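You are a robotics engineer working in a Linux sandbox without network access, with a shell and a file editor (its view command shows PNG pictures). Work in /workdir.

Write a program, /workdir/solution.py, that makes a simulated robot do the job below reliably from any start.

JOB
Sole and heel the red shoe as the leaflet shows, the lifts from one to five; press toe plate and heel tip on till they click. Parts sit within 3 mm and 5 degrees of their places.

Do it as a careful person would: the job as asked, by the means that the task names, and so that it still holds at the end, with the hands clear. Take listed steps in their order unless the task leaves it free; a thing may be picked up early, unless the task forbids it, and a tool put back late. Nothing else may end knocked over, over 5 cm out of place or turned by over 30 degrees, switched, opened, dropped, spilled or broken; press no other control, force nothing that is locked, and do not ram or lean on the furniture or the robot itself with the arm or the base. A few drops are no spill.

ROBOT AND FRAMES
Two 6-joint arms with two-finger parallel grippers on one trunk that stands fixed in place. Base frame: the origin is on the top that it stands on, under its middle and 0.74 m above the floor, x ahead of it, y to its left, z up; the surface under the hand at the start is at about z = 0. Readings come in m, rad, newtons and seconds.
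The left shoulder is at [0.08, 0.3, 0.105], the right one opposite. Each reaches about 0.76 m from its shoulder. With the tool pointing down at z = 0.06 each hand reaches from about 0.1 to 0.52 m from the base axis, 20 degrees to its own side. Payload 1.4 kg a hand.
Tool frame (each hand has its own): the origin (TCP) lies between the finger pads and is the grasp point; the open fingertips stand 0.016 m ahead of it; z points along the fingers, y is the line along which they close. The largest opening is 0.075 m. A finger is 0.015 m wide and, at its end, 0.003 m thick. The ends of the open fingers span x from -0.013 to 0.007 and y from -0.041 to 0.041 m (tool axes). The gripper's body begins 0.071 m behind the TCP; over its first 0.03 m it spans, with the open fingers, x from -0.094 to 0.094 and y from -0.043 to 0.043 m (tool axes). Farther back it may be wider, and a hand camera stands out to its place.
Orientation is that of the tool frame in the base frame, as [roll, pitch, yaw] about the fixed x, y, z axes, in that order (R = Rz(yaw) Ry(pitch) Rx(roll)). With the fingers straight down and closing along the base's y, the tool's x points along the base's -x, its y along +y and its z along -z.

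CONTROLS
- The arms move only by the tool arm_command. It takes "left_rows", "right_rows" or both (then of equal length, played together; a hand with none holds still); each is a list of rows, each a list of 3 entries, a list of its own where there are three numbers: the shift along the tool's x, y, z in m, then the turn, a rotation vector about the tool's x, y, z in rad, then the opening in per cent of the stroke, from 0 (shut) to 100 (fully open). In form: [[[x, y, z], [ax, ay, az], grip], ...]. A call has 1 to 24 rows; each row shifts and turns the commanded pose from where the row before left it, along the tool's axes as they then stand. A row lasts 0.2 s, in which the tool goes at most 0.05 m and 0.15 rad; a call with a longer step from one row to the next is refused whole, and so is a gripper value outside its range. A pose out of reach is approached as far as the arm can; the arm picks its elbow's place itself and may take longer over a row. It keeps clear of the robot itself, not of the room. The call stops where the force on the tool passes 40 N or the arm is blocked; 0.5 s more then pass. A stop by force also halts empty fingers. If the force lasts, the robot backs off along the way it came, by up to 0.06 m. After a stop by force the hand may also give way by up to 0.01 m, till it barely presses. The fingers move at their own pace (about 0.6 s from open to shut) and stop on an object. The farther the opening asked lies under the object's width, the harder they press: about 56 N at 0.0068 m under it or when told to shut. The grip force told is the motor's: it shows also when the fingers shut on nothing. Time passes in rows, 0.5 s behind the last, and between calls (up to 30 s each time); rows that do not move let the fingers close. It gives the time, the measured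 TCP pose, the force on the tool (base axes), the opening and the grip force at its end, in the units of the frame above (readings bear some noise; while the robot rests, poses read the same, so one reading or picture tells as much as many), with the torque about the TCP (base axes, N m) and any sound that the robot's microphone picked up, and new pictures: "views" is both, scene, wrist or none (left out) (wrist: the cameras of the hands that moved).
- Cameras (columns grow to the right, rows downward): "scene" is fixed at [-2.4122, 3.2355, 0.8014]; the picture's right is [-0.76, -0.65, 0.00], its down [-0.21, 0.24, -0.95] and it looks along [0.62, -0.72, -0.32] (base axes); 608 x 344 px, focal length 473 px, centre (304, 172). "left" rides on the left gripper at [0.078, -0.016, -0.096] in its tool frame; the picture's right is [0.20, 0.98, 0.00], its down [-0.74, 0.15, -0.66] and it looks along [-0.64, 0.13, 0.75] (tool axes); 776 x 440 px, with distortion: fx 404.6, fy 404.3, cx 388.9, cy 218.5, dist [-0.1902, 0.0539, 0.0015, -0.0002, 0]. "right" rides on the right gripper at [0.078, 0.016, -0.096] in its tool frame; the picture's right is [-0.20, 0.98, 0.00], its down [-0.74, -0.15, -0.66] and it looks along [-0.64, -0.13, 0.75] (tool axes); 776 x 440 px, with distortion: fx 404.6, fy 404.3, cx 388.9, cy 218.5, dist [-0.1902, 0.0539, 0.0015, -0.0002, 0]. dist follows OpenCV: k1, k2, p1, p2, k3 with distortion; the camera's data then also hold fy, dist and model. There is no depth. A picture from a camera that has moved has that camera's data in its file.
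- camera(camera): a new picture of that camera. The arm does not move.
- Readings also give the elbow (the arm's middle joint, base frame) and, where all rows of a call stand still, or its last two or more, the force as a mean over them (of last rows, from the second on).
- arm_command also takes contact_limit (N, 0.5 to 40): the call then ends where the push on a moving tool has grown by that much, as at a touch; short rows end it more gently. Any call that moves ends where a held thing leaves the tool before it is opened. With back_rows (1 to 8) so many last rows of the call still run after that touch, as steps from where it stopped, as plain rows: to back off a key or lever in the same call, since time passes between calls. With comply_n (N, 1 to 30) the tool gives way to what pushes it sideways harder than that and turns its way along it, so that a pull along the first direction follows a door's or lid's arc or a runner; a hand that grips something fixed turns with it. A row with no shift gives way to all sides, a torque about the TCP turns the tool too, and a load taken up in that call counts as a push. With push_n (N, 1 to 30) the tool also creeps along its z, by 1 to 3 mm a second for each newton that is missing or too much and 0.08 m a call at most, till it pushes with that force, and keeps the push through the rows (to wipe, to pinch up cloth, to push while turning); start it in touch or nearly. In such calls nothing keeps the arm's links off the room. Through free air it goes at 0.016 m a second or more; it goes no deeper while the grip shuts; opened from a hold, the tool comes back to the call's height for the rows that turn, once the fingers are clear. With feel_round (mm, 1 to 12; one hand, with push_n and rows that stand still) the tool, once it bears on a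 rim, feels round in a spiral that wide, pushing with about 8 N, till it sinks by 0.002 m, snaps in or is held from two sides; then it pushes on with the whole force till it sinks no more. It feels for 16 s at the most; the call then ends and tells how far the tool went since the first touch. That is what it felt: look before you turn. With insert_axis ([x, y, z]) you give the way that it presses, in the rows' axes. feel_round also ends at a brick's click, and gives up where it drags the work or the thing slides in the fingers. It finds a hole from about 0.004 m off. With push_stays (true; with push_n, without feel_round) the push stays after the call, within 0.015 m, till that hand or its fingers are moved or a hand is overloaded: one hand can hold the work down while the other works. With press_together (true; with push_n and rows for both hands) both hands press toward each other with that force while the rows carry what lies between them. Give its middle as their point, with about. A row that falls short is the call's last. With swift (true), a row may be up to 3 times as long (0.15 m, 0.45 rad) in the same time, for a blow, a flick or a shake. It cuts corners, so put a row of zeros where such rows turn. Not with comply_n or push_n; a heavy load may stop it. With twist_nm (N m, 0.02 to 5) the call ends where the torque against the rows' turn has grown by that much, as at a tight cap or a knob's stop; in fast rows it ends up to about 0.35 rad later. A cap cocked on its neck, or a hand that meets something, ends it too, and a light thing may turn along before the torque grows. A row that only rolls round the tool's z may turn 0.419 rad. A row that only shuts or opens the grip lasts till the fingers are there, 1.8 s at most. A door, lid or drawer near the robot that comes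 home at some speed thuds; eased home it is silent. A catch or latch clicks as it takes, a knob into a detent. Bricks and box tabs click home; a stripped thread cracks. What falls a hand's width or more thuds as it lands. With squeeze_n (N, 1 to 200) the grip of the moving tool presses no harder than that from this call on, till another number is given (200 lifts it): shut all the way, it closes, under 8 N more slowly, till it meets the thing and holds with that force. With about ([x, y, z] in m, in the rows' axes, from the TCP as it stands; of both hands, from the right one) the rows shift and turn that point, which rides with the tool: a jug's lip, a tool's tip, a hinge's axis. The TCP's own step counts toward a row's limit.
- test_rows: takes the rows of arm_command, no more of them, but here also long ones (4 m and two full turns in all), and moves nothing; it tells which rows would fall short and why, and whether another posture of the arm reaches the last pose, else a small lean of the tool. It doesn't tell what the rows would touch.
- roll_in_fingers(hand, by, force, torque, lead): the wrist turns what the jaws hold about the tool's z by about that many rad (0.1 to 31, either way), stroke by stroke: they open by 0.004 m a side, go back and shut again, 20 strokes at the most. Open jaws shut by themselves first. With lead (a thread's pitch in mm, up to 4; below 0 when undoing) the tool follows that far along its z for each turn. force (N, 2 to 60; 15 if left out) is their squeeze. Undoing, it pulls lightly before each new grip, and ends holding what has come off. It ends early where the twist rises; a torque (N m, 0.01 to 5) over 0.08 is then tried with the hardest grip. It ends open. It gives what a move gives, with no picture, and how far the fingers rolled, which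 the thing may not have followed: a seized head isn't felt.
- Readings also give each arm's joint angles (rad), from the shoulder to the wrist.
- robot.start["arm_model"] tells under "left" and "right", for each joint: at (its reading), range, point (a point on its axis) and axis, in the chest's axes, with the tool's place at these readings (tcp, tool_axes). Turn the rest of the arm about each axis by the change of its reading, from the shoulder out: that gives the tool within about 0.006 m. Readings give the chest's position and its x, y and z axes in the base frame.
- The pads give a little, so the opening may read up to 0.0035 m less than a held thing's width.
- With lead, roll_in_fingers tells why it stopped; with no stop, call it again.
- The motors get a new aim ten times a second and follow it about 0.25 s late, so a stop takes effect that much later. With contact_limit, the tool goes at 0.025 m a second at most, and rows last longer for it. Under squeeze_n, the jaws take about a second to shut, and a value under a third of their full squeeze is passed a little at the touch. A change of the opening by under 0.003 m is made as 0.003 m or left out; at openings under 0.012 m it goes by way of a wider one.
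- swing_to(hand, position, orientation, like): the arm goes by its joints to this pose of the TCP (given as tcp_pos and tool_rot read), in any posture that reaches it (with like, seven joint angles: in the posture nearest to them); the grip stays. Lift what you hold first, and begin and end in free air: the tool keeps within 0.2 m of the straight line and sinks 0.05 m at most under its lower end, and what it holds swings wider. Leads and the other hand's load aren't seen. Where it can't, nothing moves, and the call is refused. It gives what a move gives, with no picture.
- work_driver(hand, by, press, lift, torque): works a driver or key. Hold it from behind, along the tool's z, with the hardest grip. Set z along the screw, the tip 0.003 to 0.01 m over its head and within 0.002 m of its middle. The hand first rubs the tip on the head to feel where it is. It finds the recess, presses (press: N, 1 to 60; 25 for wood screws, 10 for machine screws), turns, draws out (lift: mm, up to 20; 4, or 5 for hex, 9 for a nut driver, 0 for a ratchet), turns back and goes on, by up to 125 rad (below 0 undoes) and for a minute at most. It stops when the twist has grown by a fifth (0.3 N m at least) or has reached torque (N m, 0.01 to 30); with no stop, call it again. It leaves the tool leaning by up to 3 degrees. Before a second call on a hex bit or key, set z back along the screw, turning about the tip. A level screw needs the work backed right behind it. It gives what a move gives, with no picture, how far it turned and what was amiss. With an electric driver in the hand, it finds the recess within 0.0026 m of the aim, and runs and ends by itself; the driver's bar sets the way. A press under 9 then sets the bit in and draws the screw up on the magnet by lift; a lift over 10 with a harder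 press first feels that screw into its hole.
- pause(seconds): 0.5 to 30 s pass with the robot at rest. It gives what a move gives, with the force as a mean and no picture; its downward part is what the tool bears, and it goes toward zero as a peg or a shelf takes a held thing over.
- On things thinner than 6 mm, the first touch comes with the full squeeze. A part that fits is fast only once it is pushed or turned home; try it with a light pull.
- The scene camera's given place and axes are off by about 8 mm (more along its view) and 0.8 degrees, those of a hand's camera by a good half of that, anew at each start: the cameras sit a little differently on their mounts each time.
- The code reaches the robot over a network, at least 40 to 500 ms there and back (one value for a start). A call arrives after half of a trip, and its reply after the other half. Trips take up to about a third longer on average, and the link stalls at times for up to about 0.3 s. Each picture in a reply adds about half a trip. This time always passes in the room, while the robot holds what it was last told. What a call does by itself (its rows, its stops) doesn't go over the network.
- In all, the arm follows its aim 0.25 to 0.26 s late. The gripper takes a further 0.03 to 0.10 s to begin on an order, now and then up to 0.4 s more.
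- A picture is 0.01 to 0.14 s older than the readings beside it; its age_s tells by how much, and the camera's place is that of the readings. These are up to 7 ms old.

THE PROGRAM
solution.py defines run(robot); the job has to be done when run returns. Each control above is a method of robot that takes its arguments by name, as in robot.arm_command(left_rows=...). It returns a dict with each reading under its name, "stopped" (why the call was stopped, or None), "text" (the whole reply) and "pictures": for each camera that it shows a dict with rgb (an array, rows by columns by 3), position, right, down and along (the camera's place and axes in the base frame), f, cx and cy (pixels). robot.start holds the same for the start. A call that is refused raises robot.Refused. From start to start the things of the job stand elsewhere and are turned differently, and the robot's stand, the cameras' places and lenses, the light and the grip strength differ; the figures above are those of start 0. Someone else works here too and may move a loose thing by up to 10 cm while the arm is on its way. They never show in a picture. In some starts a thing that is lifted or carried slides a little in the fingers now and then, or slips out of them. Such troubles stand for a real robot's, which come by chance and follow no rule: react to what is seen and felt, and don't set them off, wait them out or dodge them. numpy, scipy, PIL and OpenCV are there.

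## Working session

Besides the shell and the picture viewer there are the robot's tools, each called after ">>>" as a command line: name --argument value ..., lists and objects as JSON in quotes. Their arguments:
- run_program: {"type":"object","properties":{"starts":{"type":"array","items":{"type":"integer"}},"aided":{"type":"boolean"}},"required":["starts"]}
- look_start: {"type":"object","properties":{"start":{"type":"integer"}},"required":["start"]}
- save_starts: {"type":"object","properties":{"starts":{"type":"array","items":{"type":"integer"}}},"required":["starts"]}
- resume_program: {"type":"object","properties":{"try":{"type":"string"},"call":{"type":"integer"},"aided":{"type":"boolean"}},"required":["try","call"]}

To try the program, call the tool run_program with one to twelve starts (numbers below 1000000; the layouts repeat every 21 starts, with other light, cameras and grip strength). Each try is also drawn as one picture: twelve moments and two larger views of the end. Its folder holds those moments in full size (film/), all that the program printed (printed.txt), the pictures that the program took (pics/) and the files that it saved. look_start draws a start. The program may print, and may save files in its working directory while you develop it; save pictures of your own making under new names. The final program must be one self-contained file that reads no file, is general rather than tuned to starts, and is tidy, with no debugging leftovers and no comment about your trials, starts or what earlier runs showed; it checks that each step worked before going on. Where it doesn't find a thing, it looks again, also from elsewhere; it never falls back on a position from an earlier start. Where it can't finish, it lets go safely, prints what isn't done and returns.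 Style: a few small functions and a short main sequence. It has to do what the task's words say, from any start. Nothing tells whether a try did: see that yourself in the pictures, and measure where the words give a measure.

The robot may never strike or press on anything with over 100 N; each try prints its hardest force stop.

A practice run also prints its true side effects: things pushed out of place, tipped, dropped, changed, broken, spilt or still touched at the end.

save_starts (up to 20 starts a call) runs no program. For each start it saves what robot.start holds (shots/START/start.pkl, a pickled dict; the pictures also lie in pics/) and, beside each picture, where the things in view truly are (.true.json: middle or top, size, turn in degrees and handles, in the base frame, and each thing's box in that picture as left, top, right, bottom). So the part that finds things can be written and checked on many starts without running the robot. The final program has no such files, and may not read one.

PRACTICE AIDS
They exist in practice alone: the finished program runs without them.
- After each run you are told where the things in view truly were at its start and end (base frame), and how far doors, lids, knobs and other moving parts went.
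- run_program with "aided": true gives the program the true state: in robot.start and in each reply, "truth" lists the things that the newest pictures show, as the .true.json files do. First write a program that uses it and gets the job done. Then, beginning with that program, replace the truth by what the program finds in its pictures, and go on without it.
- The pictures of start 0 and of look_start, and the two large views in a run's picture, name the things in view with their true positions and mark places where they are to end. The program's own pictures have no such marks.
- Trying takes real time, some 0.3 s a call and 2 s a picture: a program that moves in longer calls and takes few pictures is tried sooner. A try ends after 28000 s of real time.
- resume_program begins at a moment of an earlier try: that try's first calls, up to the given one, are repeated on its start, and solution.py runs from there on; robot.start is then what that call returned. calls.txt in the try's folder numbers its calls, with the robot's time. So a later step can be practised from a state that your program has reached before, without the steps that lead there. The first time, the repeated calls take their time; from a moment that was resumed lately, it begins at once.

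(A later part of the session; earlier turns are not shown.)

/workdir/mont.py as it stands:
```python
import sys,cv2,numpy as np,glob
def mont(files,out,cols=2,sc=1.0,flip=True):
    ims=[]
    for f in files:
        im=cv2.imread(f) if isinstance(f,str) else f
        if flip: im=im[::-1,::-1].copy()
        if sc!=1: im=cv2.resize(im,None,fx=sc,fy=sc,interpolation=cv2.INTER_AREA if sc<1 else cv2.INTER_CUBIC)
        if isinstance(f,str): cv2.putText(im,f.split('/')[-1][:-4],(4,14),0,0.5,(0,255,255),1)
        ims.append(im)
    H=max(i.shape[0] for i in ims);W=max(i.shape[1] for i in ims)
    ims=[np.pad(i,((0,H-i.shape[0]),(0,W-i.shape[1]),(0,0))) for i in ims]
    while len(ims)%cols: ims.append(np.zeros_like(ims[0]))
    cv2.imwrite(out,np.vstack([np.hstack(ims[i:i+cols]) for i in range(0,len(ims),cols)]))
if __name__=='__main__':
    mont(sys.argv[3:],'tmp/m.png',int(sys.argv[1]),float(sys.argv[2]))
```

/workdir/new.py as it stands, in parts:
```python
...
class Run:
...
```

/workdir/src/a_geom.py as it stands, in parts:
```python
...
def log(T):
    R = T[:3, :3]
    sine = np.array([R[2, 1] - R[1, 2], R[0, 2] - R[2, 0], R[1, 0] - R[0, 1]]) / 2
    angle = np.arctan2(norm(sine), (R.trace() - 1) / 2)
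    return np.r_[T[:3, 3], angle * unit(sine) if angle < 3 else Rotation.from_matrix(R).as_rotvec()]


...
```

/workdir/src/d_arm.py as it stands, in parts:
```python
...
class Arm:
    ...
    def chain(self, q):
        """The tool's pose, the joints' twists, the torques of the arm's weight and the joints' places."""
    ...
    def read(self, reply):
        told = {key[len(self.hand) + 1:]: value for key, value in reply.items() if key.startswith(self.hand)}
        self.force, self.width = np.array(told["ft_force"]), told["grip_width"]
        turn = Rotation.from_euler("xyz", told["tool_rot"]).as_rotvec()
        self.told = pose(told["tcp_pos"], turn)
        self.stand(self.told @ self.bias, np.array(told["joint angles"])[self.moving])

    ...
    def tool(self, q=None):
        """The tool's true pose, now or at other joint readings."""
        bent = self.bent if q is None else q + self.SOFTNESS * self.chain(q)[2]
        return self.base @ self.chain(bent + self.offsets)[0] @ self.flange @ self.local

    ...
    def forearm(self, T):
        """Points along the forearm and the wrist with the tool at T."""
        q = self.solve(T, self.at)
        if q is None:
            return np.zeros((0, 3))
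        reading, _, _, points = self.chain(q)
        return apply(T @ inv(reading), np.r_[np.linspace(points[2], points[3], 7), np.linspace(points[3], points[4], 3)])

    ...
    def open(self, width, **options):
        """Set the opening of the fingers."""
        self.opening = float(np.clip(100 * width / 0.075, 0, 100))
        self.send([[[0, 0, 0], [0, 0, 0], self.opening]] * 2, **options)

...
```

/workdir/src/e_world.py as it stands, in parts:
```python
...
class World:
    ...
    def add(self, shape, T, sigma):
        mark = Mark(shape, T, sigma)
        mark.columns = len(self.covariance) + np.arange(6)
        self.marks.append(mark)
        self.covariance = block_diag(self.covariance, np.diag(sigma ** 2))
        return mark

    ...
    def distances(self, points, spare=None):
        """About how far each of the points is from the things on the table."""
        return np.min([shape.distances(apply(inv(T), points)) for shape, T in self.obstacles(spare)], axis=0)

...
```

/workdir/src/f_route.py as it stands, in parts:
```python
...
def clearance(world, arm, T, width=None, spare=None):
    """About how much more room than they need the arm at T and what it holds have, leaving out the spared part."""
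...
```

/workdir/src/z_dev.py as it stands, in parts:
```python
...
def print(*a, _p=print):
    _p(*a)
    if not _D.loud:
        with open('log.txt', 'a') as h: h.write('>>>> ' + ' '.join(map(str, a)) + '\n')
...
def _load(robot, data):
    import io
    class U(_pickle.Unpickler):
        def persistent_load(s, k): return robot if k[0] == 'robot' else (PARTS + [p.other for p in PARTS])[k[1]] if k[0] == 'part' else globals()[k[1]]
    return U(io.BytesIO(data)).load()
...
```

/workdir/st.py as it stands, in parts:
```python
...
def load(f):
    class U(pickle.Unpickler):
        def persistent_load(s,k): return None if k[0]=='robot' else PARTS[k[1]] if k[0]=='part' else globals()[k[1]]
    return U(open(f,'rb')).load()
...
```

```bash
cd /workdir && python - <<'E'
import pickle,glob
for f in glob.glob('/workdir/runs/02[2-6]_*/log.pkl'):
  l=pickle.load(open(f,'rb'))
  seen=set()
  for n,k,r in l:
    for x in r.get('truth') or []:
        key=(x['name'],tuple(sorted(x)))
        if key not in seen and (set(x)-{'name','centre','size','yaw','foot_top_z','box','boxes'}): seen.add(key);print(f[14:26],{k:v for k,v in x.items() if k not in('box','boxes')})
E
```

```text
024_start26/ {'name': 'leather sole', 'centre': [0.339, 0.115, 0.139], 'size': [0.23, 0.078, 0.039], 'yaw': -90.0, 'tilt': 0, 'foot_top_z': [0.119, 0.158]}
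024_start26/ {'name': 'heel lift', 'centre': [0.156, -0.049, 0.023], 'size': [0.059, 0.048, 0.006], 'yaw': -96.0, 'tilt': 0, 'foot_top_z': [0.02, 0.026]}
024_start26/ {'name': 'toe plate', 'centre': [0.237, 0.238, 0.022], 'size': [0.024, 0.054, 0.004], 'yaw': -88.0, 'tilt': 0, 'foot_top_z': [0.02, 0.024]}
024_start26/ {'name': 'rubber heel tip', 'centre': [0.314, -0.162, 0.023], 'size': [0.055, 0.038, 0.006], 'yaw': -96.0, 'tilt': 0, 'foot_top_z': [0.02, 0.027]}
024_start26/ {'name': 'parts board', 'centre': [0.283, 0.353, 0.027], 'size': [0.26, 0.23, 0.054], 'yaw': -88.0, 'tilt': 0, 'foot_top_z': [0.0, 0.054]}
024_start26/ {'name': 'leaflet', 'centre': [0.547, 0.242, 0.133], 'size': [0.42, 0.193, 0.265], 'yaw': -89.0, 'tilt': 0, 'foot_top_z': [0.0, 0.265]}
022_start7/l {'name': 'cork filler', 'centre': [0.262, 0.359, 0.022], 'size': [0.05, 0.054, 0.004], 'yaw': -93.0, 'tilt': 0, 'foot_top_z': [0.02, 0.024]}
022_start7/l {'name': 'leather sole', 'centre': [0.372, 0.407, 0.04], 'size': [0.23, 0.078, 0.039], 'yaw': -93.0, 'tilt': 0, 'foot_top_z': [0.02, 0.059]}
022_start7/l {'name': 'heel lift', 'centre': [0.215, -0.125, 0.023], 'size': [0.061, 0.05, 0.006], 'yaw': -84.0, 'tilt': 0, 'foot_top_z': [0.02, 0.026]}
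022_start7/l {'name': 'leaflet', 'centre': [0.562, 0.273, 0.133], 'size': [0.42, 0.193, 0.265], 'yaw': -89.0, 'tilt': 0, 'foot_top_z': [0.0, 0.265]}
022_start7/l {'name': 'parts board', 'centre': [0.313, 0.41, 0.027], 'size': [0.26, 0.23, 0.054], 'yaw': -93.0, 'tilt': 0, 'foot_top_z': [0.0, 0.054]}
022_start7/l {'name': 'shank', 'centre': [0.266, 0.465, 0.039], 'size': [0.107, 0.016, 0.038], 'yaw': -93.0, 'tilt': 0, 'foot_top_z': [0.02, 0.058]}
022_start7/l {'name': 'toe plate', 'centre': [0.259, 0.299, 0.022], 'size': [0.024, 0.054, 0.004], 'yaw': -93.0, 'tilt': 0, 'foot_top_z': [0.02, 0.024]}
022_start7/l {'name': 'rubber heel tip', 'centre': [0.3, -0.119, 0.023], 'size': [0.055, 0.038, 0.006], 'yaw': -84.0, 'tilt': 0, 'foot_top_z': [0.02, 0.027]}
022_start7/l {'name': 'lock cover', 'centre': [0.255, 0.82, 0.012], 'size': [0.12, 0.086, 0.024], 'yaw': -90.0, 'tilt': 0, 'foot_top_z': [0.0, 0.024]}
022_start7/l {'name': 'rusty latch', 'centre': [0.345, 0.82, 0.009], 'size': [0.111, 0.022, 0.017], 'yaw': -95.0, 'tilt': 0, 'foot_top_z': [0.0, 0.017]}
022_start7/l {'name': 'knurled nut', 'centre': [0.165, 0.79, 0.007], 'size': [0.022, 0.021, 0.013], 'yaw': -180.0, 'tilt': 0, 'foot_top_z': [0.0, 0.013]}
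022_start1/l {'name': 'leather sole', 'centre': [0.401, 0.406, 0.04], 'size': [0.23, 0.078, 0.039], 'yaw': -76.0, 'tilt': 0, 'foot_top_z': [0.02, 0.059]}
022_start1/l {'name': 'heel lift', 'centre': [0.386, -0.195, 0.023], 'size': [0.061, 0.05, 0.006], 'yaw': -113.0, 'tilt': 0, 'foot_top_z': [0.02, 0.026]}
022_start1/l {'name': 'toe plate', 'centre': [0.323, 0.269, 0.022], 'size': [0.024, 0.054, 0.004], 'yaw': -76.0, 'tilt': 0, 'foot_top_z': [0.02, 0.024]}
022_start1/l {'name': 'rubber heel tip', 'centre': [0.463, -0.231, 0.023], 'size': [0.055, 0.038, 0.006], 'yaw': -113.0, 'tilt': 0, 'foot_top_z': [0.02, 0.027]}
022_start1/l {'name': 'parts board', 'centre': [0.344, 0.392, 0.027], 'size': [0.26, 0.23, 0.054], 'yaw': -76.0, 'tilt': 0, 'foot_top_z': [0.0, 0.054]}
022_start1/l {'name': 'leaflet', 'centre': [0.61, 0.215, 0.133], 'size': [0.42, 0.193, 0.265], 'yaw': -93.0, 'tilt': 0, 'foot_top_z': [0.0, 0.265]}
022_start1/l {'name': 'shank', 'centre': [0.283, 0.431, 0.039], 'size': [0.107, 0.016, 0.038], 'yaw': -76.0, 'tilt': 0, 'foot_top_z': [0.02, 0.058]}
022_start1/l {'name': 'cork filler', 'centre': [0.309, 0.328, 0.022], 'size': [0.05, 0.054, 0.004], 'yaw': -76.0, 'tilt': 0, 'foot_top_z': [0.02, 0.024]}
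022_start1/l {'name': 'lock cover', 'centre': [0.305, 0.82, 0.012], 'size': [0.12, 0.086, 0.024], 'yaw': -90.0, 'tilt': 0, 'foot_top_z': [0.0, 0.024]}
022_start1/l {'name': 'rusty latch', 'centre': [0.395, 0.82, 0.009], 'size': [0.111, 0.022, 0.017], 'yaw': -95.0, 'tilt': 0, 'foot_top_z': [0.0, 0.017]}
022_start1/l {'name': 'knurled nut', 'centre': [0.215, 0.79, 0.007], 'size': [0.022, 0.021, 0.013], 'yaw': -180.0, 'tilt': 0, 'foot_top_z': [0.0, 0.013]}
022_start26/ {'name': 'cork filler', 'centre': [0.235, 0.298, 0.022], 'size': [0.05, 0.054, 0.004], 'yaw': -88.0, 'tilt': 0, 'foot_top_z': [0.02, 0.024]}
022_start26/ {'name': 'leather sole', 'centre': [0.341, 0.355, 0.04], 'size': [0.23, 0.078, 0.039], 'yaw': -88.0, 'tilt': 0, 'foot_top_z': [0.02, 0.059]}
022_start26/ {'name': 'heel lift', 'centre': [0.23, -0.149, 0.023], 'size': [0.061, 0.05, 0.006], 'yaw': -96.0, 'tilt': 0, 'foot_top_z': [0.02, 0.026]}
022_start26/ {'name': 'toe plate', 'centre': [0.237, 0.238, 0.022], 'size': [0.024, 0.054, 0.004], 'yaw': -88.0, 'tilt': 0, 'foot_top_z': [0.02, 0.024]}
022_start26/ {'name': 'rubber heel tip', 'centre': [0.314, -0.162, 0.023], 'size': [0.055, 0.038, 0.006], 'yaw': -96.0, 'tilt': 0, 'foot_top_z': [0.02, 0.027]}
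022_start26/ {'name': 'leaflet', 'centre': [0.547, 0.242, 0.133], 'size': [0.42, 0.193, 0.265], 'yaw': -89.0, 'tilt': 0, 'foot_top_z': [0.0, 0.265]}
022_start26/ {'name': 'parts board', 'centre': [0.283, 0.353, 0.027], 'size': [0.26, 0.23, 0.054], 'yaw': -88.0, 'tilt': 0, 'foot_top_z': [0.0, 0.054]}
022_start26/ {'name': 'shank', 'centre': [0.231, 0.404, 0.039], 'size': [0.107, 0.016, 0.038], 'yaw': -88.0, 'tilt': 0, 'foot_top_z': [0.02, 0.058]}
022_start26/ {'name': 'lock cover', 'centre': [0.305, 0.82, 0.012], 'size': [0.12, 0.086, 0.024], 'yaw': -90.0, 'tilt': 0, 'foot_top_z': [0.0, 0.024]}
022_start26/ {'name': 'rusty latch', 'centre': [0.395, 0.82, 0.009], 'size': [0.111, 0.022, 0.017], 'yaw': -95.0, 'tilt': 0, 'foot_top_z': [0.0, 0.017]}
022_start26/ {'name': 'knurled nut', 'centre': [0.215, 0.79, 0.007], 'size': [0.022, 0.021, 0.013], 'yaw': -180.0, 'tilt': 0, 'foot_top_z': [0.0, 0.013]}
022_start25/ {'name': 'cork filler', 'centre': [0.255, 0.349, 0.022], 'size': [0.05, 0.054, 0.004], 'yaw': -99.0, 'tilt': 0, 'foot_top_z': [0.02, 0.024]}
022_start25/ {'name': 'leather sole', 'centre': [0.37, 0.385, 0.04], 'size': [0.23, 0.078, 0.039], 'yaw': -99.0, 'tilt': 0, 'foot_top_z': [0.02, 0.059]}
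022_start25/ {'name': 'heel lift', 'centre': [0.362, -0.167, 0.023], 'size': [0.061, 0.05, 0.006], 'yaw': -91.0, 'tilt': 0, 'foot_top_z': [0.02, 0.026]}
022_start25/ {'name': 'toe plate', 'centre': [0.245, 0.289, 0.022], 'size': [0.024, 0.054, 0.004], 'yaw': -99.0, 'tilt': 0, 'foot_top_z': [0.02, 0.024]}
022_start25/ {'name': 'rubber heel tip', 'centre': [0.446, -0.171, 0.023], 'size': [0.055, 0.038, 0.006], 'yaw': -91.0, 'tilt': 0, 'foot_top_z': [0.02, 0.027]}
022_start25/ {'name': 'parts board', 'centre': [0.311, 0.394, 0.027], 'size': [0.26, 0.23, 0.054], 'yaw': -99.0, 'tilt': 0, 'foot_top_z': [0.0, 0.054]}
022_start25/ {'name': 'leaflet', 'centre': [0.621, 0.104, 0.133], 'size': [0.42, 0.193, 0.265], 'yaw': -92.0, 'tilt': 0, 'foot_top_z': [0.0, 0.265]}
022_start25/ {'name': 'shank', 'centre': [0.27, 0.454, 0.039], 'size': [0.107, 0.016, 0.038], 'yaw': -99.0, 'tilt': 0, 'foot_top_z': [0.02, 0.058]}
022_start25/ {'name': 'knurled nut', 'centre': [0.215, 0.79, 0.007], 'size': [0.022, 0.021, 0.013], 'yaw': -180.0, 'tilt': 0, 'foot_top_z': [0.0, 0.013]}
022_start25/ {'name': 'lock cover', 'centre': [0.305, 0.82, 0.012], 'size': [0.12, 0.086, 0.024], 'yaw': -90.0, 'tilt': 0, 'foot_top_z': [0.0, 0.024]}
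022_start25/ {'name': 'rusty latch', 'centre': [0.395, 0.82, 0.009], 'size': [0.111, 0.022, 0.017], 'yaw': -95.0, 'tilt': 0, 'foot_top_z': [0.0, 0.017]}
023_start26/ {'name': 'cork filler', 'centre': [0.34, 0.053, 0.151], 'size': [0.05, 0.054, 0.004], 'yaw': -89.0, 'tilt': 0, 'foot_top_z': [0.149, 0.153]}
023_start26/ {'name': 'leather sole', 'centre': [0.339, 0.115, 0.139], 'size': [0.23, 0.078, 0.039], 'yaw': -90.0, 'tilt': 0, 'foot_top_z': [0.119, 0.158]}
023_start26/ {'name': 'heel lift', 'centre': [0.23, -0.149, 0.023], 'size': [0.061, 0.05, 0.006], 'yaw': -96.0, 'tilt': 0, 'foot_top_z': [0.02, 0.026]}
023_start26/ {'name': 'toe plate', 'centre': [0.237, 0.238, 0.022], 'size': [0.024, 0.054, 0.004], 'yaw': -88.0, 'tilt': 0, 'foot_top_z': [0.02, 0.024]}
023_start26/ {'name': 'rubber heel tip', 'centre': [0.314, -0.162, 0.023], 'size': [0.055, 0.038, 0.006], 'yaw': -96.0, 'tilt': 0, 'foot_top_z': [0.02, 0.027]}
023_start26/ {'name': 'parts board', 'centre': [0.283, 0.353, 0.027], 'size': [0.26, 0.23, 0.054], 'yaw': -88.0, 'tilt': 0, 'foot_top_z': [0.0, 0.054]}
023_start26/ {'name': 'leaflet', 'centre': [0.547, 0.242, 0.133], 'size': [0.42, 0.193, 0.265], 'yaw': -89.0, 'tilt': 0, 'foot_top_z': [0.0, 0.265]}
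022_start31/ {'name': 'leather sole', 'centre': [0.33, 0.358, 0.04], 'size': [0.23, 0.078, 0.039], 'yaw': -89.0, 'tilt': 0, 'foot_top_z': [0.02, 0.059]}
022_start31/ {'name': 'parts board', 'centre': [0.271, 0.358, 0.027], 'size': [0.26, 0.23, 0.054], 'yaw': -89.0, 'tilt': 0, 'foot_top_z': [0.0, 0.054]}
022_start31/ {'name': 'leaflet', 'centre': [0.563, 0.151, 0.133], 'size': [0.42, 0.193, 0.265], 'yaw': -89.0, 'tilt': 0, 'foot_top_z': [0.0, 0.265]}
022_start31/ {'name': 'heel lift', 'centre': [0.333, -0.123, 0.023], 'size': [0.058, 0.046, 0.006], 'yaw': -98.0, 'tilt': 0, 'foot_top_z': [0.02, 0.026]}
022_start31/ {'name': 'rubber heel tip', 'centre': [0.321, -0.216, 0.023], 'size': [0.055, 0.038, 0.006], 'yaw': -98.0, 'tilt': 0, 'foot_top_z': [0.02, 0.027]}
022_start31/ {'name': 'shank', 'centre': [0.221, 0.41, 0.039], 'size': [0.107, 0.016, 0.038], 'yaw': -89.0, 'tilt': 0, 'foot_top_z': [0.02, 0.058]}
022_start31/ {'name': 'cork filler', 'centre': [0.223, 0.303, 0.022], 'size': [0.05, 0.054, 0.004], 'yaw': -89.0, 'tilt': 0, 'foot_top_z': [0.02, 0.024]}
022_start31/ {'name': 'toe plate', 'centre': [0.223, 0.243, 0.022], 'size': [0.024, 0.054, 0.004], 'yaw': -89.0, 'tilt': 0, 'foot_top_z': [0.02, 0.024]}
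022_start31/ {'name': 'lock cover', 'centre': [0.255, 0.82, 0.012], 'size': [0.12, 0.086, 0.024], 'yaw': -90.0, 'tilt': 0, 'foot_top_z': [0.0, 0.024]}
022_start31/ {'name': 'rusty latch', 'centre': [0.345, 0.82, 0.009], 'size': [0.111, 0.022, 0.017], 'yaw': -95.0, 'tilt': 0, 'foot_top_z': [0.0, 0.017]}
022_start31/ {'name': 'knurled nut', 'centre': [0.165, 0.79, 0.007], 'size': [0.022, 0.021, 0.013], 'yaw': -180.0, 'tilt': 0, 'foot_top_z': [0.0, 0.013]}
022_start30/ {'name': 'shank', 'centre': [0.328, 0.467, 0.039], 'size': [0.107, 0.016, 0.038], 'yaw': -95.0, 'tilt': 0, 'foot_top_z': [0.02, 0.058]}
022_start30/ {'name': 'cork filler', 'centre': [0.319, 0.361, 0.022], 'size': [0.05, 0.054, 0.004], 'yaw': -95.0, 'tilt': 0, 'foot_top_z': [0.02, 0.024]}
022_start30/ {'name': 'leather sole', 'centre': [0.432, 0.405, 0.04], 'size': [0.23, 0.078, 0.039], 'yaw': -95.0, 'tilt': 0, 'foot_top_z': [0.02, 0.059]}
022_start30/ {'name': 'heel lift', 'centre': [0.368, -0.203, 0.023], 'size': [0.061, 0.05, 0.006], 'yaw': -75.0, 'tilt': 0, 'foot_top_z': [0.02, 0.026]}
022_start30/ {'name': 'toe plate', 'centre': [0.313, 0.301, 0.022], 'size': [0.024, 0.054, 0.004], 'yaw': -95.0, 'tilt': 0, 'foot_top_z': [0.02, 0.024]}
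022_start30/ {'name': 'rubber heel tip', 'centre': [0.451, -0.184, 0.023], 'size': [0.055, 0.038, 0.006], 'yaw': -75.0, 'tilt': 0, 'foot_top_z': [0.02, 0.027]}
022_start30/ {'name': 'parts board', 'centre': [0.373, 0.41, 0.027], 'size': [0.26, 0.23, 0.054], 'yaw': -95.0, 'tilt': 0, 'foot_top_z': [0.0, 0.054]}
022_start30/ {'name': 'leaflet', 'centre': [0.62, 0.254, 0.133], 'size': [0.42, 0.193, 0.265], 'yaw': -90.0, 'tilt': 0, 'foot_top_z': [0.0, 0.265]}
022_start30/ {'name': 'knurled nut', 'centre': [0.215, 0.79, 0.007], 'size': [0.022, 0.021, 0.013], 'yaw': -180.0, 'tilt': 0, 'foot_top_z': [0.0, 0.013]}
022_start30/ {'name': 'lock cover', 'centre': [0.305, 0.82, 0.012], 'size': [0.12, 0.086, 0.024], 'yaw': -90.0, 'tilt': 0, 'foot_top_z': [0.0, 0.024]}
022_start30/ {'name': 'rusty latch', 'centre': [0.395, 0.82, 0.009], 'size': [0.111, 0.022, 0.017], 'yaw': -95.0, 'tilt': 0, 'foot_top_z': [0.0, 0.017]}
022_start30/ {'name': 'new latch', 'centre': [0.215, 0.97, 0.009], 'size': [0.111, 0.022, 0.017], 'yaw': -86.0, 'tilt': 0, 'foot_top_z': [0.0, 0.017]}
```

```bash
cd /workdir && python - <<'E'
import pickle,glob,collections
c=collections.Counter()
for f in glob.glob('/workdir/runs/02[0-6]_*/log.pkl'):
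  for n,k,r in pickle.load(open(f,'rb')):
    for x in r.get('truth') or []:
        if x.get('tilt',0)>8 or 'tilt' not in x: c[(f[14:25],x['name'],int(x.get('tilt',-10))//10*10)]+=1
print([k for k,v in sorted(c.items()) if v>8][:40])
E
```

```text
[('020_start2/', 'cork filler', 170), ('020_start6/', 'rubber heel tip', 0), ('020_start7/', 'toe plate', 170), ('020_start7/', 'toe plate', 180), ('022_start25', 'toe plate', 170), ('022_start25', 'toe plate', 180), ('022_start30', 'shank', 160), ('022_start30', 'shank', 170), ('022_start31', 'heel lift', 10), ('022_start31', 'heel lift', 20), ('022_start31', 'rubber heel tip', 10), ('024_start26', 'toe plate', 10)]
```

>>> resume_program --try "022_start30" --call 34 --aided true

```text
start 30: the program ran to its end; ended at 2557 s after 1264 calls; force stops 0; side effects: none; picture: runs/027_start30/film.png
truly, at the start (base frame, m): shank middle [0.328, 0.467, 0.039], turned -95.0 degrees; cork filler middle [0.319, 0.361, 0.022], turned -95.0 degrees; leather sole middle [0.432, 0.405, 0.04], turned -95.0 degrees; heel lift middle [0.368, -0.203, 0.023], turned -75.0 degrees; heel lift middle [0.262, -0.137, 0.023], turned -75.0 degrees; heel lift middle [0.426, -0.093, 0.023], turned -75.0 degrees; heel lift middle [0.286, -0.227, 0.023], turned -75.0 degrees; heel lift middle [0.344, -0.116, 0.023], turned -75.0 degrees; toe plate middle [0.313, 0.301, 0.022], turned -95.0 degrees; rubber heel tip middle [0.451, -0.184, 0.023], turned -75.0 degrees; parts board middle [0.373, 0.41, 0.027], turned -95.0 degrees; parts board middle [0.357, -0.163, 0.01], turned -75.0 degrees; leaflet middle [0.62, 0.254, 0.133], turned -90.0 degrees
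truly, at the end (base frame, m): shank middle [0.106, -0.112, 0.007], turned 62.0 degrees; cork filler middle [0.258, 0.018, 0.002], turned -84.0 degrees; leather sole middle [0.228, 0.359, 0.009], turned -82.0 degrees; heel lift middle [0.185, 0.118, 0.003], turned 106.0 degrees; heel lift middle [0.266, 0.228, 0.003], turned -6.0 degrees; heel lift middle [0.101, -0.022, 0.003], turned 179.0 degrees; heel lift middle [0.15, 0.257, 0.003], turned -86.0 degrees; heel lift middle [0.132, 0.306, 0.003], turned 176.0 degrees; toe plate middle [0.13, 0.065, 0.002], turned -101.0 degrees; rubber heel tip middle [0.252, 0.07, 0.017], turned 99.0 degrees; parts board middle [0.377, 0.411, 0.027], turned -96.0 degrees; parts board middle [0.357, -0.163, 0.01], turned -75.0 degrees; leaflet middle [0.62, 0.254, 0.133], turned -90.0 degrees
 0.213, 0.007], 'yaw': 93.0, 'tilt': 23} at [228.  198.8   1.7 -17.4  17.7  92.3]
  flipped by left expected [ 0.15 -0.05  0.  ]
shank side 1 truth {'centre': [0.106, -0.112, 0.007], 'yaw': 62.0, 'tilt': 23} at [ 107.2 -125.3    1.1  -12.7   23.1   60.7]
lift 5 side 1 truth {'centre': [0.344, -0.116, 0.023], 'yaw': -75.0, 'tilt': 0} at [ 353.4 -115.8   20.8   -0.1    0.2  -75. ]
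  flipped by right expected [0.2  0.22 0.  ]
lift 5 side -1 truth {'centre': [0.182, 0.214, 0.003], 'yaw': -144.0, 'tilt': 180} at [ 192.1  214.9    0.9    0.1    0.  -143.8]
  flipped by left expected [0.23 0.22 0.  ]
FAILED the lift 5 is not to be seen
lift 2 side 1 truth {'centre': [0.262, -0.137, 0.023], 'yaw': -75.0, 'tilt': 0} at [ 271.  -136.1   20.9    0.3   -0.2  -74.9]
  flipped by right expected [0.21 0.22 0.  ]
lift 2 side -1 truth {'centre': [0.177, 0.214, 0.003], 'yaw': -160.0, 'tilt': 180} at [ 185.5  215.2    3.3   -0.2   -0.3 -160.3]
  flipped by left expected [0.22 0.22 0.  ]
lift 2 side -1 truth {'centre': [0.266, 0.228, 0.003], 'yaw': -7.0, 'tilt': 180} at [273.6 228.6   2.9   0.    0.2  -6.5]
sole side 1 truth {'centre': [0.436, 0.405, 0.04], 'yaw': -96.0, 'tilt': 0} at [448.7 438.6  29.   -0.1   0.2 -95.2]
The sole is not where it was.
sole side 1 truth {'centre': [0.436, 0.405, 0.04], 'yaw': -96.0, 'tilt': 0} at [452.1 439.6  29.4   0.   -0.  -95.4]
sole side 1 truth {'centre': [0.189, 0.357, 0.009], 'yaw': 100.0, 'tilt': 12} at [200.6 321.5   6.3 -10.    8.6  99.8]
  flipped by left expected [0.22 0.61 0.  ]
sole side -1 truth {'centre': [0.19, 0.567, 0.015], 'yaw': 144.0, 'tilt': 169} at [230.9 550.   19.2  13.3  -4.7 143.2]
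  flipped by left expected [0.21 0.43 0.  ]
sole side 1 truth {'centre': [0.228, 0.359, 0.009], 'yaw': -82.0, 'tilt': 12} at [236.1 395.2   6.4   8.4   9.5 -81.7]
lift 3 side 1 truth {'centre': [0.426, -0.093, 0.023], 'yaw': -75.0, 'tilt': 0} at [434.9 -92.5  20.4   0.2  -0.  -75. ]
  flipped by right expected [ 0.4 -0.3  0. ]
lift 3 side -1 truth {'centre': [0.378, -0.303, 0.003], 'yaw': -165.0, 'tilt': 180} at [ 387.1 -302.6    0.5   -0.2   -0.1 -165.2]
  flipped by right expected [ 0.18 -0.02  0.  ]
lift 3 side -1 truth {'centre': [0.101, -0.022, 0.003], 'yaw': 179.0, 'tilt': 180} at [110.6 -22.    2.1   0.1  -0.2 178.8]
lift 4 side 1 truth {'centre': [0.286, -0.227, 0.023], 'yaw': -75.0, 'tilt': 0} at [ 295.3 -226.    20.6   -0.1    0.2  -74.9]
  flipped by right expected [0.16 0.28 0.  ]
FAILED the lift 4 is not to be seen
cpu 937
```

```bash
cd /workdir && cut -c1-170 runs/027_start30/printed.txt | head -40; grep -c . runs/027_start30/log.txt; grep "!!" runs/027_start30/log.txt | cut -c1-200 | sed 's/^\[[0-9]* [0-9]*s\]//' | sort | uniq -c | sort -rn | head -20
```

```text
lift 1 side 1 truth {'centre': [0.368, -0.203, 0.023], 'yaw': -75.0, 'tilt': 0} at [ 376.9 -202.5   20.3    0.3   -0.2  -75.2]
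  flipped by right expected [0.2  0.11 0.  ]
lift 1 side -1 truth {'centre': [0.174, 0.082, 0.003], 'yaw': -147.0, 'tilt': 180} at [ 181.7   83.4    1.3    0.2   -0.2 -146.8]
lift 1 side -1 truth {'centre': [0.19, 0.101, 0.003], 'yaw': -120.0, 'tilt': 180} at [ 199.5  101.9    1.5   -0.    -0.2 -119.9]
  flipped by left expected [0.2  0.09 0.  ]
lift 1 side 1 truth {'centre': [0.185, 0.118, 0.003], 'yaw': 106.0, 'tilt': 0} at [195.3 118.6   1.4   0.   -0.4 106.2]
heel tip side 1 truth {'centre': [0.451, -0.184, 0.023], 'yaw': -75.0, 'tilt': 0} at [ 460.  -183.    19.3   -0.3   -0.1  -75.1]
  flipped by right expected [0.22 0.04 0.  ]
heel tip side -1 truth {'centre': [0.204, 0.034, 0.003], 'yaw': -141.0, 'tilt': 180} at [ 213.3   31.9    5.2   -5.6    0.5 -139.6]
Something is in the hand's way at the heel tip.
heel tip side -1 truth {'centre': [0.204, 0.034, 0.003], 'yaw': -141.0, 'tilt': 180} at [ 214.2   34.2    1.1   -1.8    1.  -140.8]
heel tip side -1 truth {'centre': [0.131, 0.098, 0.003], 'yaw': -98.0, 'tilt': 180} at [141.6  98.6   0.5  -0.    0.1 -98.1]
  flipped by left expected [0.24 0.04 0.  ]
heel tip side 1 truth {'centre': [0.252, 0.07, 0.017], 'yaw': 99.0, 'tilt': 90} at [274.6  68.3   4.1 -29.7  13.1  55.2]
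toe plate side 1 truth {'centre': [0.313, 0.301, 0.022], 'yaw': -95.0, 'tilt': 0} at [322.3 301.7  21.7  -0.1   0.1 -95.2]
toe plate side 1 truth {'centre': [0.152, 0.058, 0.002], 'yaw': 160.0, 'tilt': 0} at [161.7  59.3   1.2   0.    0.1 159.5]
toe plate side 1 truth {'centre': [0.15, 0.057, 0.002], 'yaw': 160.0, 'tilt': 0} at [159.4  58.9   1.    0.1   0.1 160.4]
toe plate side 1 truth {'centre': [0.15, 0.059, 0.002], 'yaw': 160.0, 'tilt': 0} at [160.5  60.3   1.3   0.1   0.2 160.3]
  flipped by left expected [0.17 0.06 0.  ]
toe plate side -1 truth {'centre': [0.072, 0.012, 0.002], 'yaw': 94.0, 'tilt': 180} at [80.9 13.5  0.5  0.1  0.1 93.3]
  flipped by right expected [0.2  0.04 0.  ]
toe plate side -1 truth {'centre': [0.13, 0.065, 0.002], 'yaw': -101.0, 'tilt': 180} at [ 139.9   65.9    1.8    0.    -0.2 -100.8]
cork filler side 1 truth {'centre': [0.319, 0.361, 0.022], 'yaw': -95.0, 'tilt': 0} at [328.  362.2  21.2   0.2  -0.3 -95.6]
  flipped by left expected [ 0.28 -0.02  0.  ]
cork filler side 1 truth {'centre': [0.258, 0.018, 0.002], 'yaw': -84.0, 'tilt': 0} at [265.8  17.4   2.2  -0.1  -0.3 -84.3]
FAILED the cork filler lies out of reach
shank side 1 truth {'centre': [0.328, 0.467, 0.039], 'yaw': -95.0, 'tilt': 0} at [339.1 479.3  29.1   0.3  -0.2 -95.1]
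  flipped by left expected [0.23 0.21 0.  ]
shank side 1 truth {'centre': [0.218, 0.213, 0.007], 'yaw': 93.0, 'tilt': 23} at [228.  198.8   1.7 -17.4  17.7  92.3]
  flipped by left expected [ 0.15 -0.05  0.  ]
shank side 1 truth {'centre': [0.106, -0.112, 0.007], 'yaw': 62.0, 'tilt': 23} at [ 107.2 -125.3    1.1  -12.7   23.1   60.7]
lift 5 side 1 truth {'centre': [0.344, -0.116, 0.023], 'yaw': -75.0, 'tilt': 0} at [ 353.4 -115.8   20.8   -0.1    0.2  -75. ]
  flipped by right expected [0.2  0.22 0.  ]
lift 5 side -1 truth {'centre': [0.182, 0.214, 0.003], 'yaw': -144.0, 'tilt': 180} at [ 192.1  214.9    0.9    0.1    0.  -143.8]
  flipped by left expected [0.23 0.22 0.  ]
FAILED the lift 5 is not to be seen
lift 2 side 1 truth {'centre': [0.262, -0.137, 0.023], 'yaw': -75.0, 'tilt': 0} at [ 271.  -136.1   20.9    0.3   -0.2  -74.9]
  flipped by right expected [0.21 0.22 0.  ]
lift 2 side -1 truth {'centre': [0.177, 0.214, 0.003], 'yaw': -160.0, 'tilt': 180} at [ 185.5  215.2    3.3   -0.2   -0.3 -160.3]
  flipped by left expected [0.22 0.22 0.  ]
812
      2     !! stopped in row 8 (right hand): the force on the tool changed by as much as  []
      2     !! stopped in row 5 (left hand): the force on the tool changed by as much as w []
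      2     !! None ['the right forearm leant on something, up to 5 N']
      1     !! stopped in row 7 (right hand): the force on the tool changed by as much as  []
      1     !! stopped in row 7 (left hand): the force on the tool changed by as much as w []
      1     !! stopped in row 6 (left hand): the force on the tool changed by as much as w []
      1     !! stopped in row 6 (left hand): the arm was blocked (hand on the robot's body []
      1     !! stopped in row 4 (right hand): the arm was blocked (forearm on something ou ['the right forearm leant on something, up to 33 N']
      1     !! stopped in row 4 (left hand): the arm was blocked; the commanded pose is no []
      1     !! None ['the right forearm leant on something, up to 4 N']
      1     !! None ['the left upper arm leant on something, up to 5 N']
      1     !! None ['the left upper arm leant on something, up to 12 N']
      1     !! None ['the left forearm leant on something, up to 5 N']
      1     !! None ['right hand out of reach, approached as far as the arm can: row 3 (row 3: the arm would meet the other arm; short by 0.005 m and 0.0 rad)']
      1     !! None ["left hand out of reach, approached as far as the arm can: row 7 (row 7: the arm would meet the robot's body; short by 0.008 m and 0.035 rad)"]
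      1     !! None ["left hand out of reach, approached as far as the arm can: row 1 (row 1: the arm would meet the robot's body; short by 0.008 m and 0.017 rad)"]
```

View /workdir/runs/027_start30/film.png

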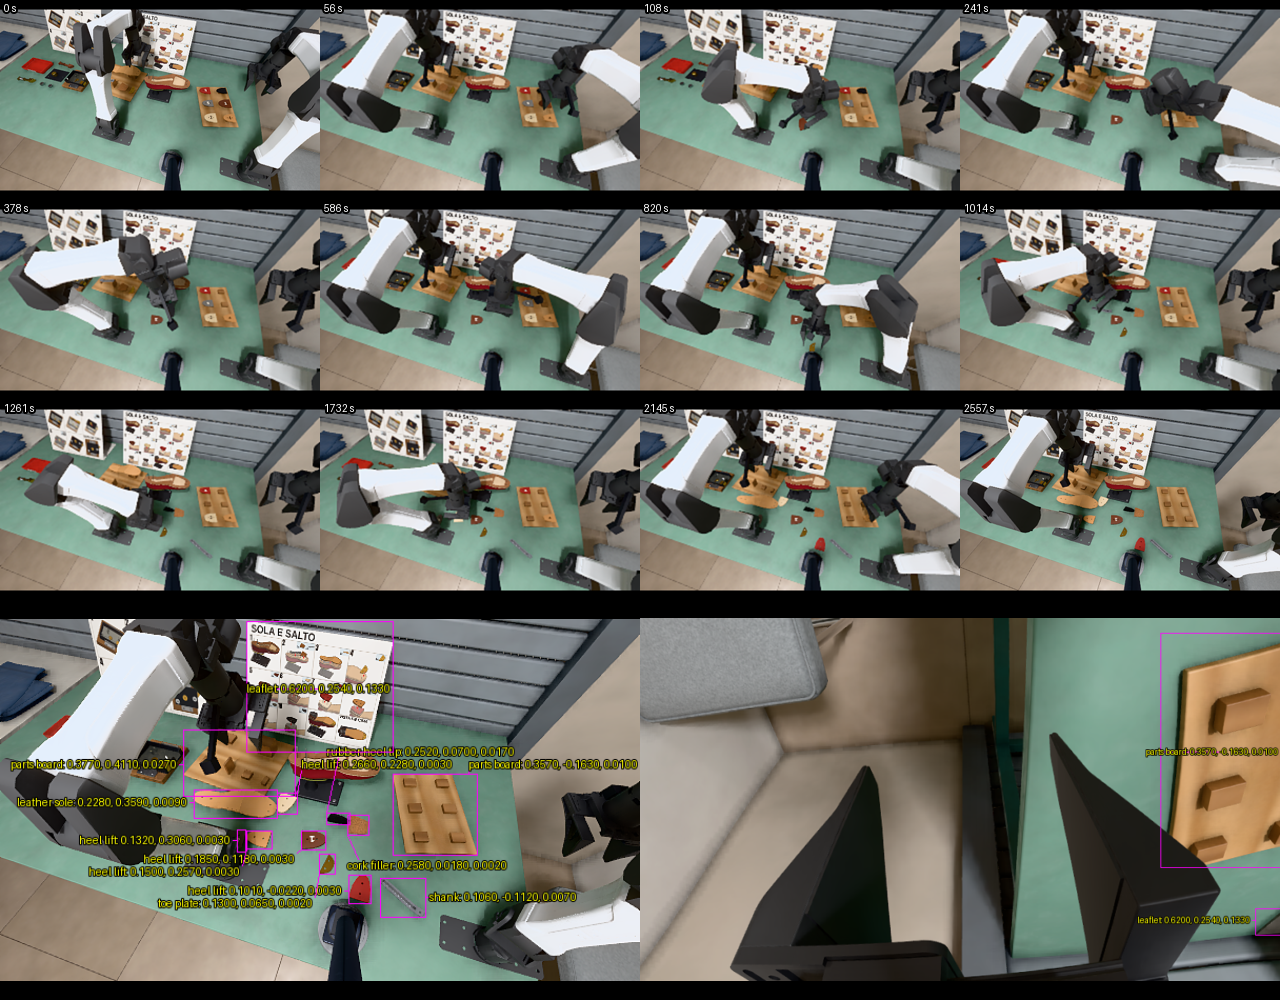

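```bash
cd /workdir && grep -n -B3 "leant\|blocked\|would meet" runs/027_start30/log.txt | cut -c1-230
```

```text
103-[142 266s] choose_grip heel tip~
104-[147 266s]   grip right tilt 34 [ 0.1 -0.   0.   0.   0.  90. ] (np.float64(0.0668245), True) at [ 214.    34.     1.5   -2.4    1.3 -140.5]
105-[147 266s] pick right heel tip~  
106:[149 272s]    !! None ['the right forearm leant on something, up to 5 N']
107-[150 272s]   look r lift1:0.88/0.5 heelt~:0.92/1.0 loc [ 0.4 -0.4  0. ] F [-0.5  0.4  2.8] 
108:[151 274s]    !! stopped in row 4 (right hand): the arm was blocked (forearm on something ou ['the right forearm leant on something, up to 33 N']
109->>>> Something is in the hand's way at the heel tip.
110-[151 274s] recover
111:[152 276s]    !! None ['the right forearm leant on something, up to 4 N']
112:[153 277s]    !! None ['the right forearm leant on something, up to 5 N']
--
383-[586 987s] turn_over left
384-[586 987s] choose_berth left 
385-[588 987s]   berth [254.5 174.9  50.2 -53.1 -92.  -42.5]
386:[592 1010s]    !! stopped in row 6 (left hand): the arm was blocked (hand on the robot's body []
--
400-[606 1043s]   look l shoe:0.76/0.3 lift1:0.96/0.8 toepl~:0.91/1.2 corkf:0.80/0.6 shank:0.88/0.7 loc [-0.9 -0.6 -0.4] F [-0.5 -0.6  1.8] 
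401-[608 1045s]   look l lift1:0.97/0.6 toepl~:0.93/1.1 shank:0.91/0.7 loc [-0.3  0.2 -0.3] F [-0.5 -0.1  1.7] 
402-[611 1048s]   look l lift1:0.97/0.6 toepl~:0.92/1.1 shank:0.83/0.7 loc [-0.2  0.2 -0.2] F [ 0.3 -0.8  1.2] 
403:[612 1049s]    !! None ['the left forearm leant on something, up to 5 N']
--
476-[715 1248s] turn_over left
477-[715 1248s] choose_berth left 
478-[716 1248s]   berth [243.1 229.1  94.9 134.6  23.7 -95.5]
479:[718 1264s]    !! stopped in row 4 (left hand): the arm was blocked; the commanded pose is no []
480:[720 1266s]    !! None ["left hand out of reach, approached as far as the arm can: row 1 (row 1: the arm would meet the robot's body; short by 0.008 m and 0.017 rad)"]
--
576-[900 1748s] turn_over left
577-[900 1748s] choose_berth left 
578-[901 1748s]   berth [ 227.5  199.2   78.    23.8 -135.1  -98. ]
579:[905 1761s]    !! None ["left hand out of reach, approached as far as the arm can: row 7 (row 7: the arm would meet the robot's body; short by 0.008 m and 0.035 rad)"]
--
747-[1153 2168s] turn_over right
748-[1153 2168s] choose_berth right 
749-[1154 2168s]   berth [155.3 304.8  57.5  91.1 -76.4  66.9]
750:[1157 2182s]    !! None ['right hand out of reach, approached as far as the arm can: row 3 (row 3: the arm would meet the other arm; short by 0.005 m and 0.0 rad)']
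751:[1158 2183s]    !! None ['the left upper arm leant on something, up to 12 N']
752:[1159 2186s]    !! None ['the left upper arm leant on something, up to 5 N']
```

```bash
cd /workdir && sed -n 400,406p runs/027_start30/log.txt | cut -c1-200; cat > t_link3.py <<'E'
from new import *
exec(open('src/z_dev.py').read())
import sys
r=Run('027_start30')
class R: pass
w=_load(R(),open('runs/022_start30/state_34_fit_part.pkl','rb').read())
for i in (149,151,152,153,611,612,613):
    n,kw,rep=r.log[i]
    if n=='camera': continue
    arm=w.left if 'left_rows' in kw else w.right
    q=np.array(rep[arm.hand+'_joint angles'])[arm.moving]
    T=arm.tool(q);F=arm.forearm(T);P=arm.chain(q)[3]
    print(i,arm.hand,q,'tcp',T[:3,3],'j4',F[6],'j5',F[-1],'j6',P[5],'\n   d',(w.distances(F)*1000).round(),'j6 d',(w.distances(P[5:])*1000).round(),'clear',clearance(w,arm,T,.067).round(4))
E
OMP_NUM_THREADS=1 python t_link3.py
```

```text
[606 1043s]   look l shoe:0.76/0.3 lift1:0.96/0.8 toepl~:0.91/1.2 corkf:0.80/0.6 shank:0.88/0.7 loc [-0.9 -0.6 -0.4] F [-0.5 -0.6  1.8] 
[608 1045s]   look l lift1:0.97/0.6 toepl~:0.93/1.1 shank:0.91/0.7 loc [-0.3  0.2 -0.3] F [-0.5 -0.1  1.7] 
[611 1048s]   look l lift1:0.97/0.6 toepl~:0.92/1.1 shank:0.83/0.7 loc [-0.2  0.2 -0.2] F [ 0.3 -0.8  1.2] 
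[612 1049s]    !! None ['the left forearm leant on something, up to 5 N']
[613 1049s]   look l lift1:0.97/0.5 toepl~:0.92/1.1 shank:0.83/0.7 loc [-0.2  0.4 -0.2] F [0.7 1.  2. ] 
[616 1052s]   held 0.73/0.5 moved [ 0.3  0.4 -0.1 -0.1 -0.   0.4] w 0.0152
[616 1052s]   look l shoe:0.77/0.3 lift1:0.95/0.9 toepl~:0.92/1.3 corkf:0.94/0.5 loc [-0.5 -0.1 -0.2] F [-0.2 -0.3 -1.8] 
149 right [0.79 0.32 1.93 0.85 0.99 1.63] tcp [0.22 0.03 0.06] j4 [ 0.3  -0.07  0.25] j5 [ 0.33 -0.04  0.18] j6 [ 0.28 -0.05  0.14] 
   d [204. 178. 168. 168. 150. 117.  98.  98.  61.  45.] j6 d [71.] clear -0.0013
151 right [0.77 0.34 1.99 0.67 0.98 1.64] tcp [0.24 0.04 0.05] j4 [ 0.3  -0.08  0.23] j5 [ 0.34 -0.04  0.16] j6 [ 0.29 -0.05  0.13] 
   d [203. 178. 173. 159. 141. 121.  87.  87.  65.  46.] j6 d [64.] clear -0.0019
152 left [ 0.01 -0.32  1.72  1.42  1.57  0.  ] tcp [0.27 0.3  0.22] j4 [0.22 0.3  0.46] j5 [0.28 0.3  0.41] j6 [0.26 0.3  0.35] 
   d [206. 226. 245. 243. 263. 279. 280. 280. 275. 249.] j6 d [196.] clear 0.0609
153 right [0.77 0.27 1.88 0.87 0.98 1.64] tcp [0.23 0.04 0.1 ] j4 [ 0.3  -0.08  0.28] j5 [ 0.34 -0.04  0.21] j6 [ 0.29 -0.05  0.17] 
   d [213. 186. 163. 184. 159. 140. 126. 126.  91.  57.] j6 d [65.] clear 0.0012
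612 left [ 0.85  0.16  2.13  1.08  1.71 -0.69] tcp [0.23 0.18 0.02] j4 [0.24 0.09 0.25] j5 [0.26 0.07 0.17] j6 [0.24 0.11 0.14] 
   d [215. 198. 181. 154. 135. 115.  89.  89.  61.  51.] j6 d [77.] clear 0.0038
```

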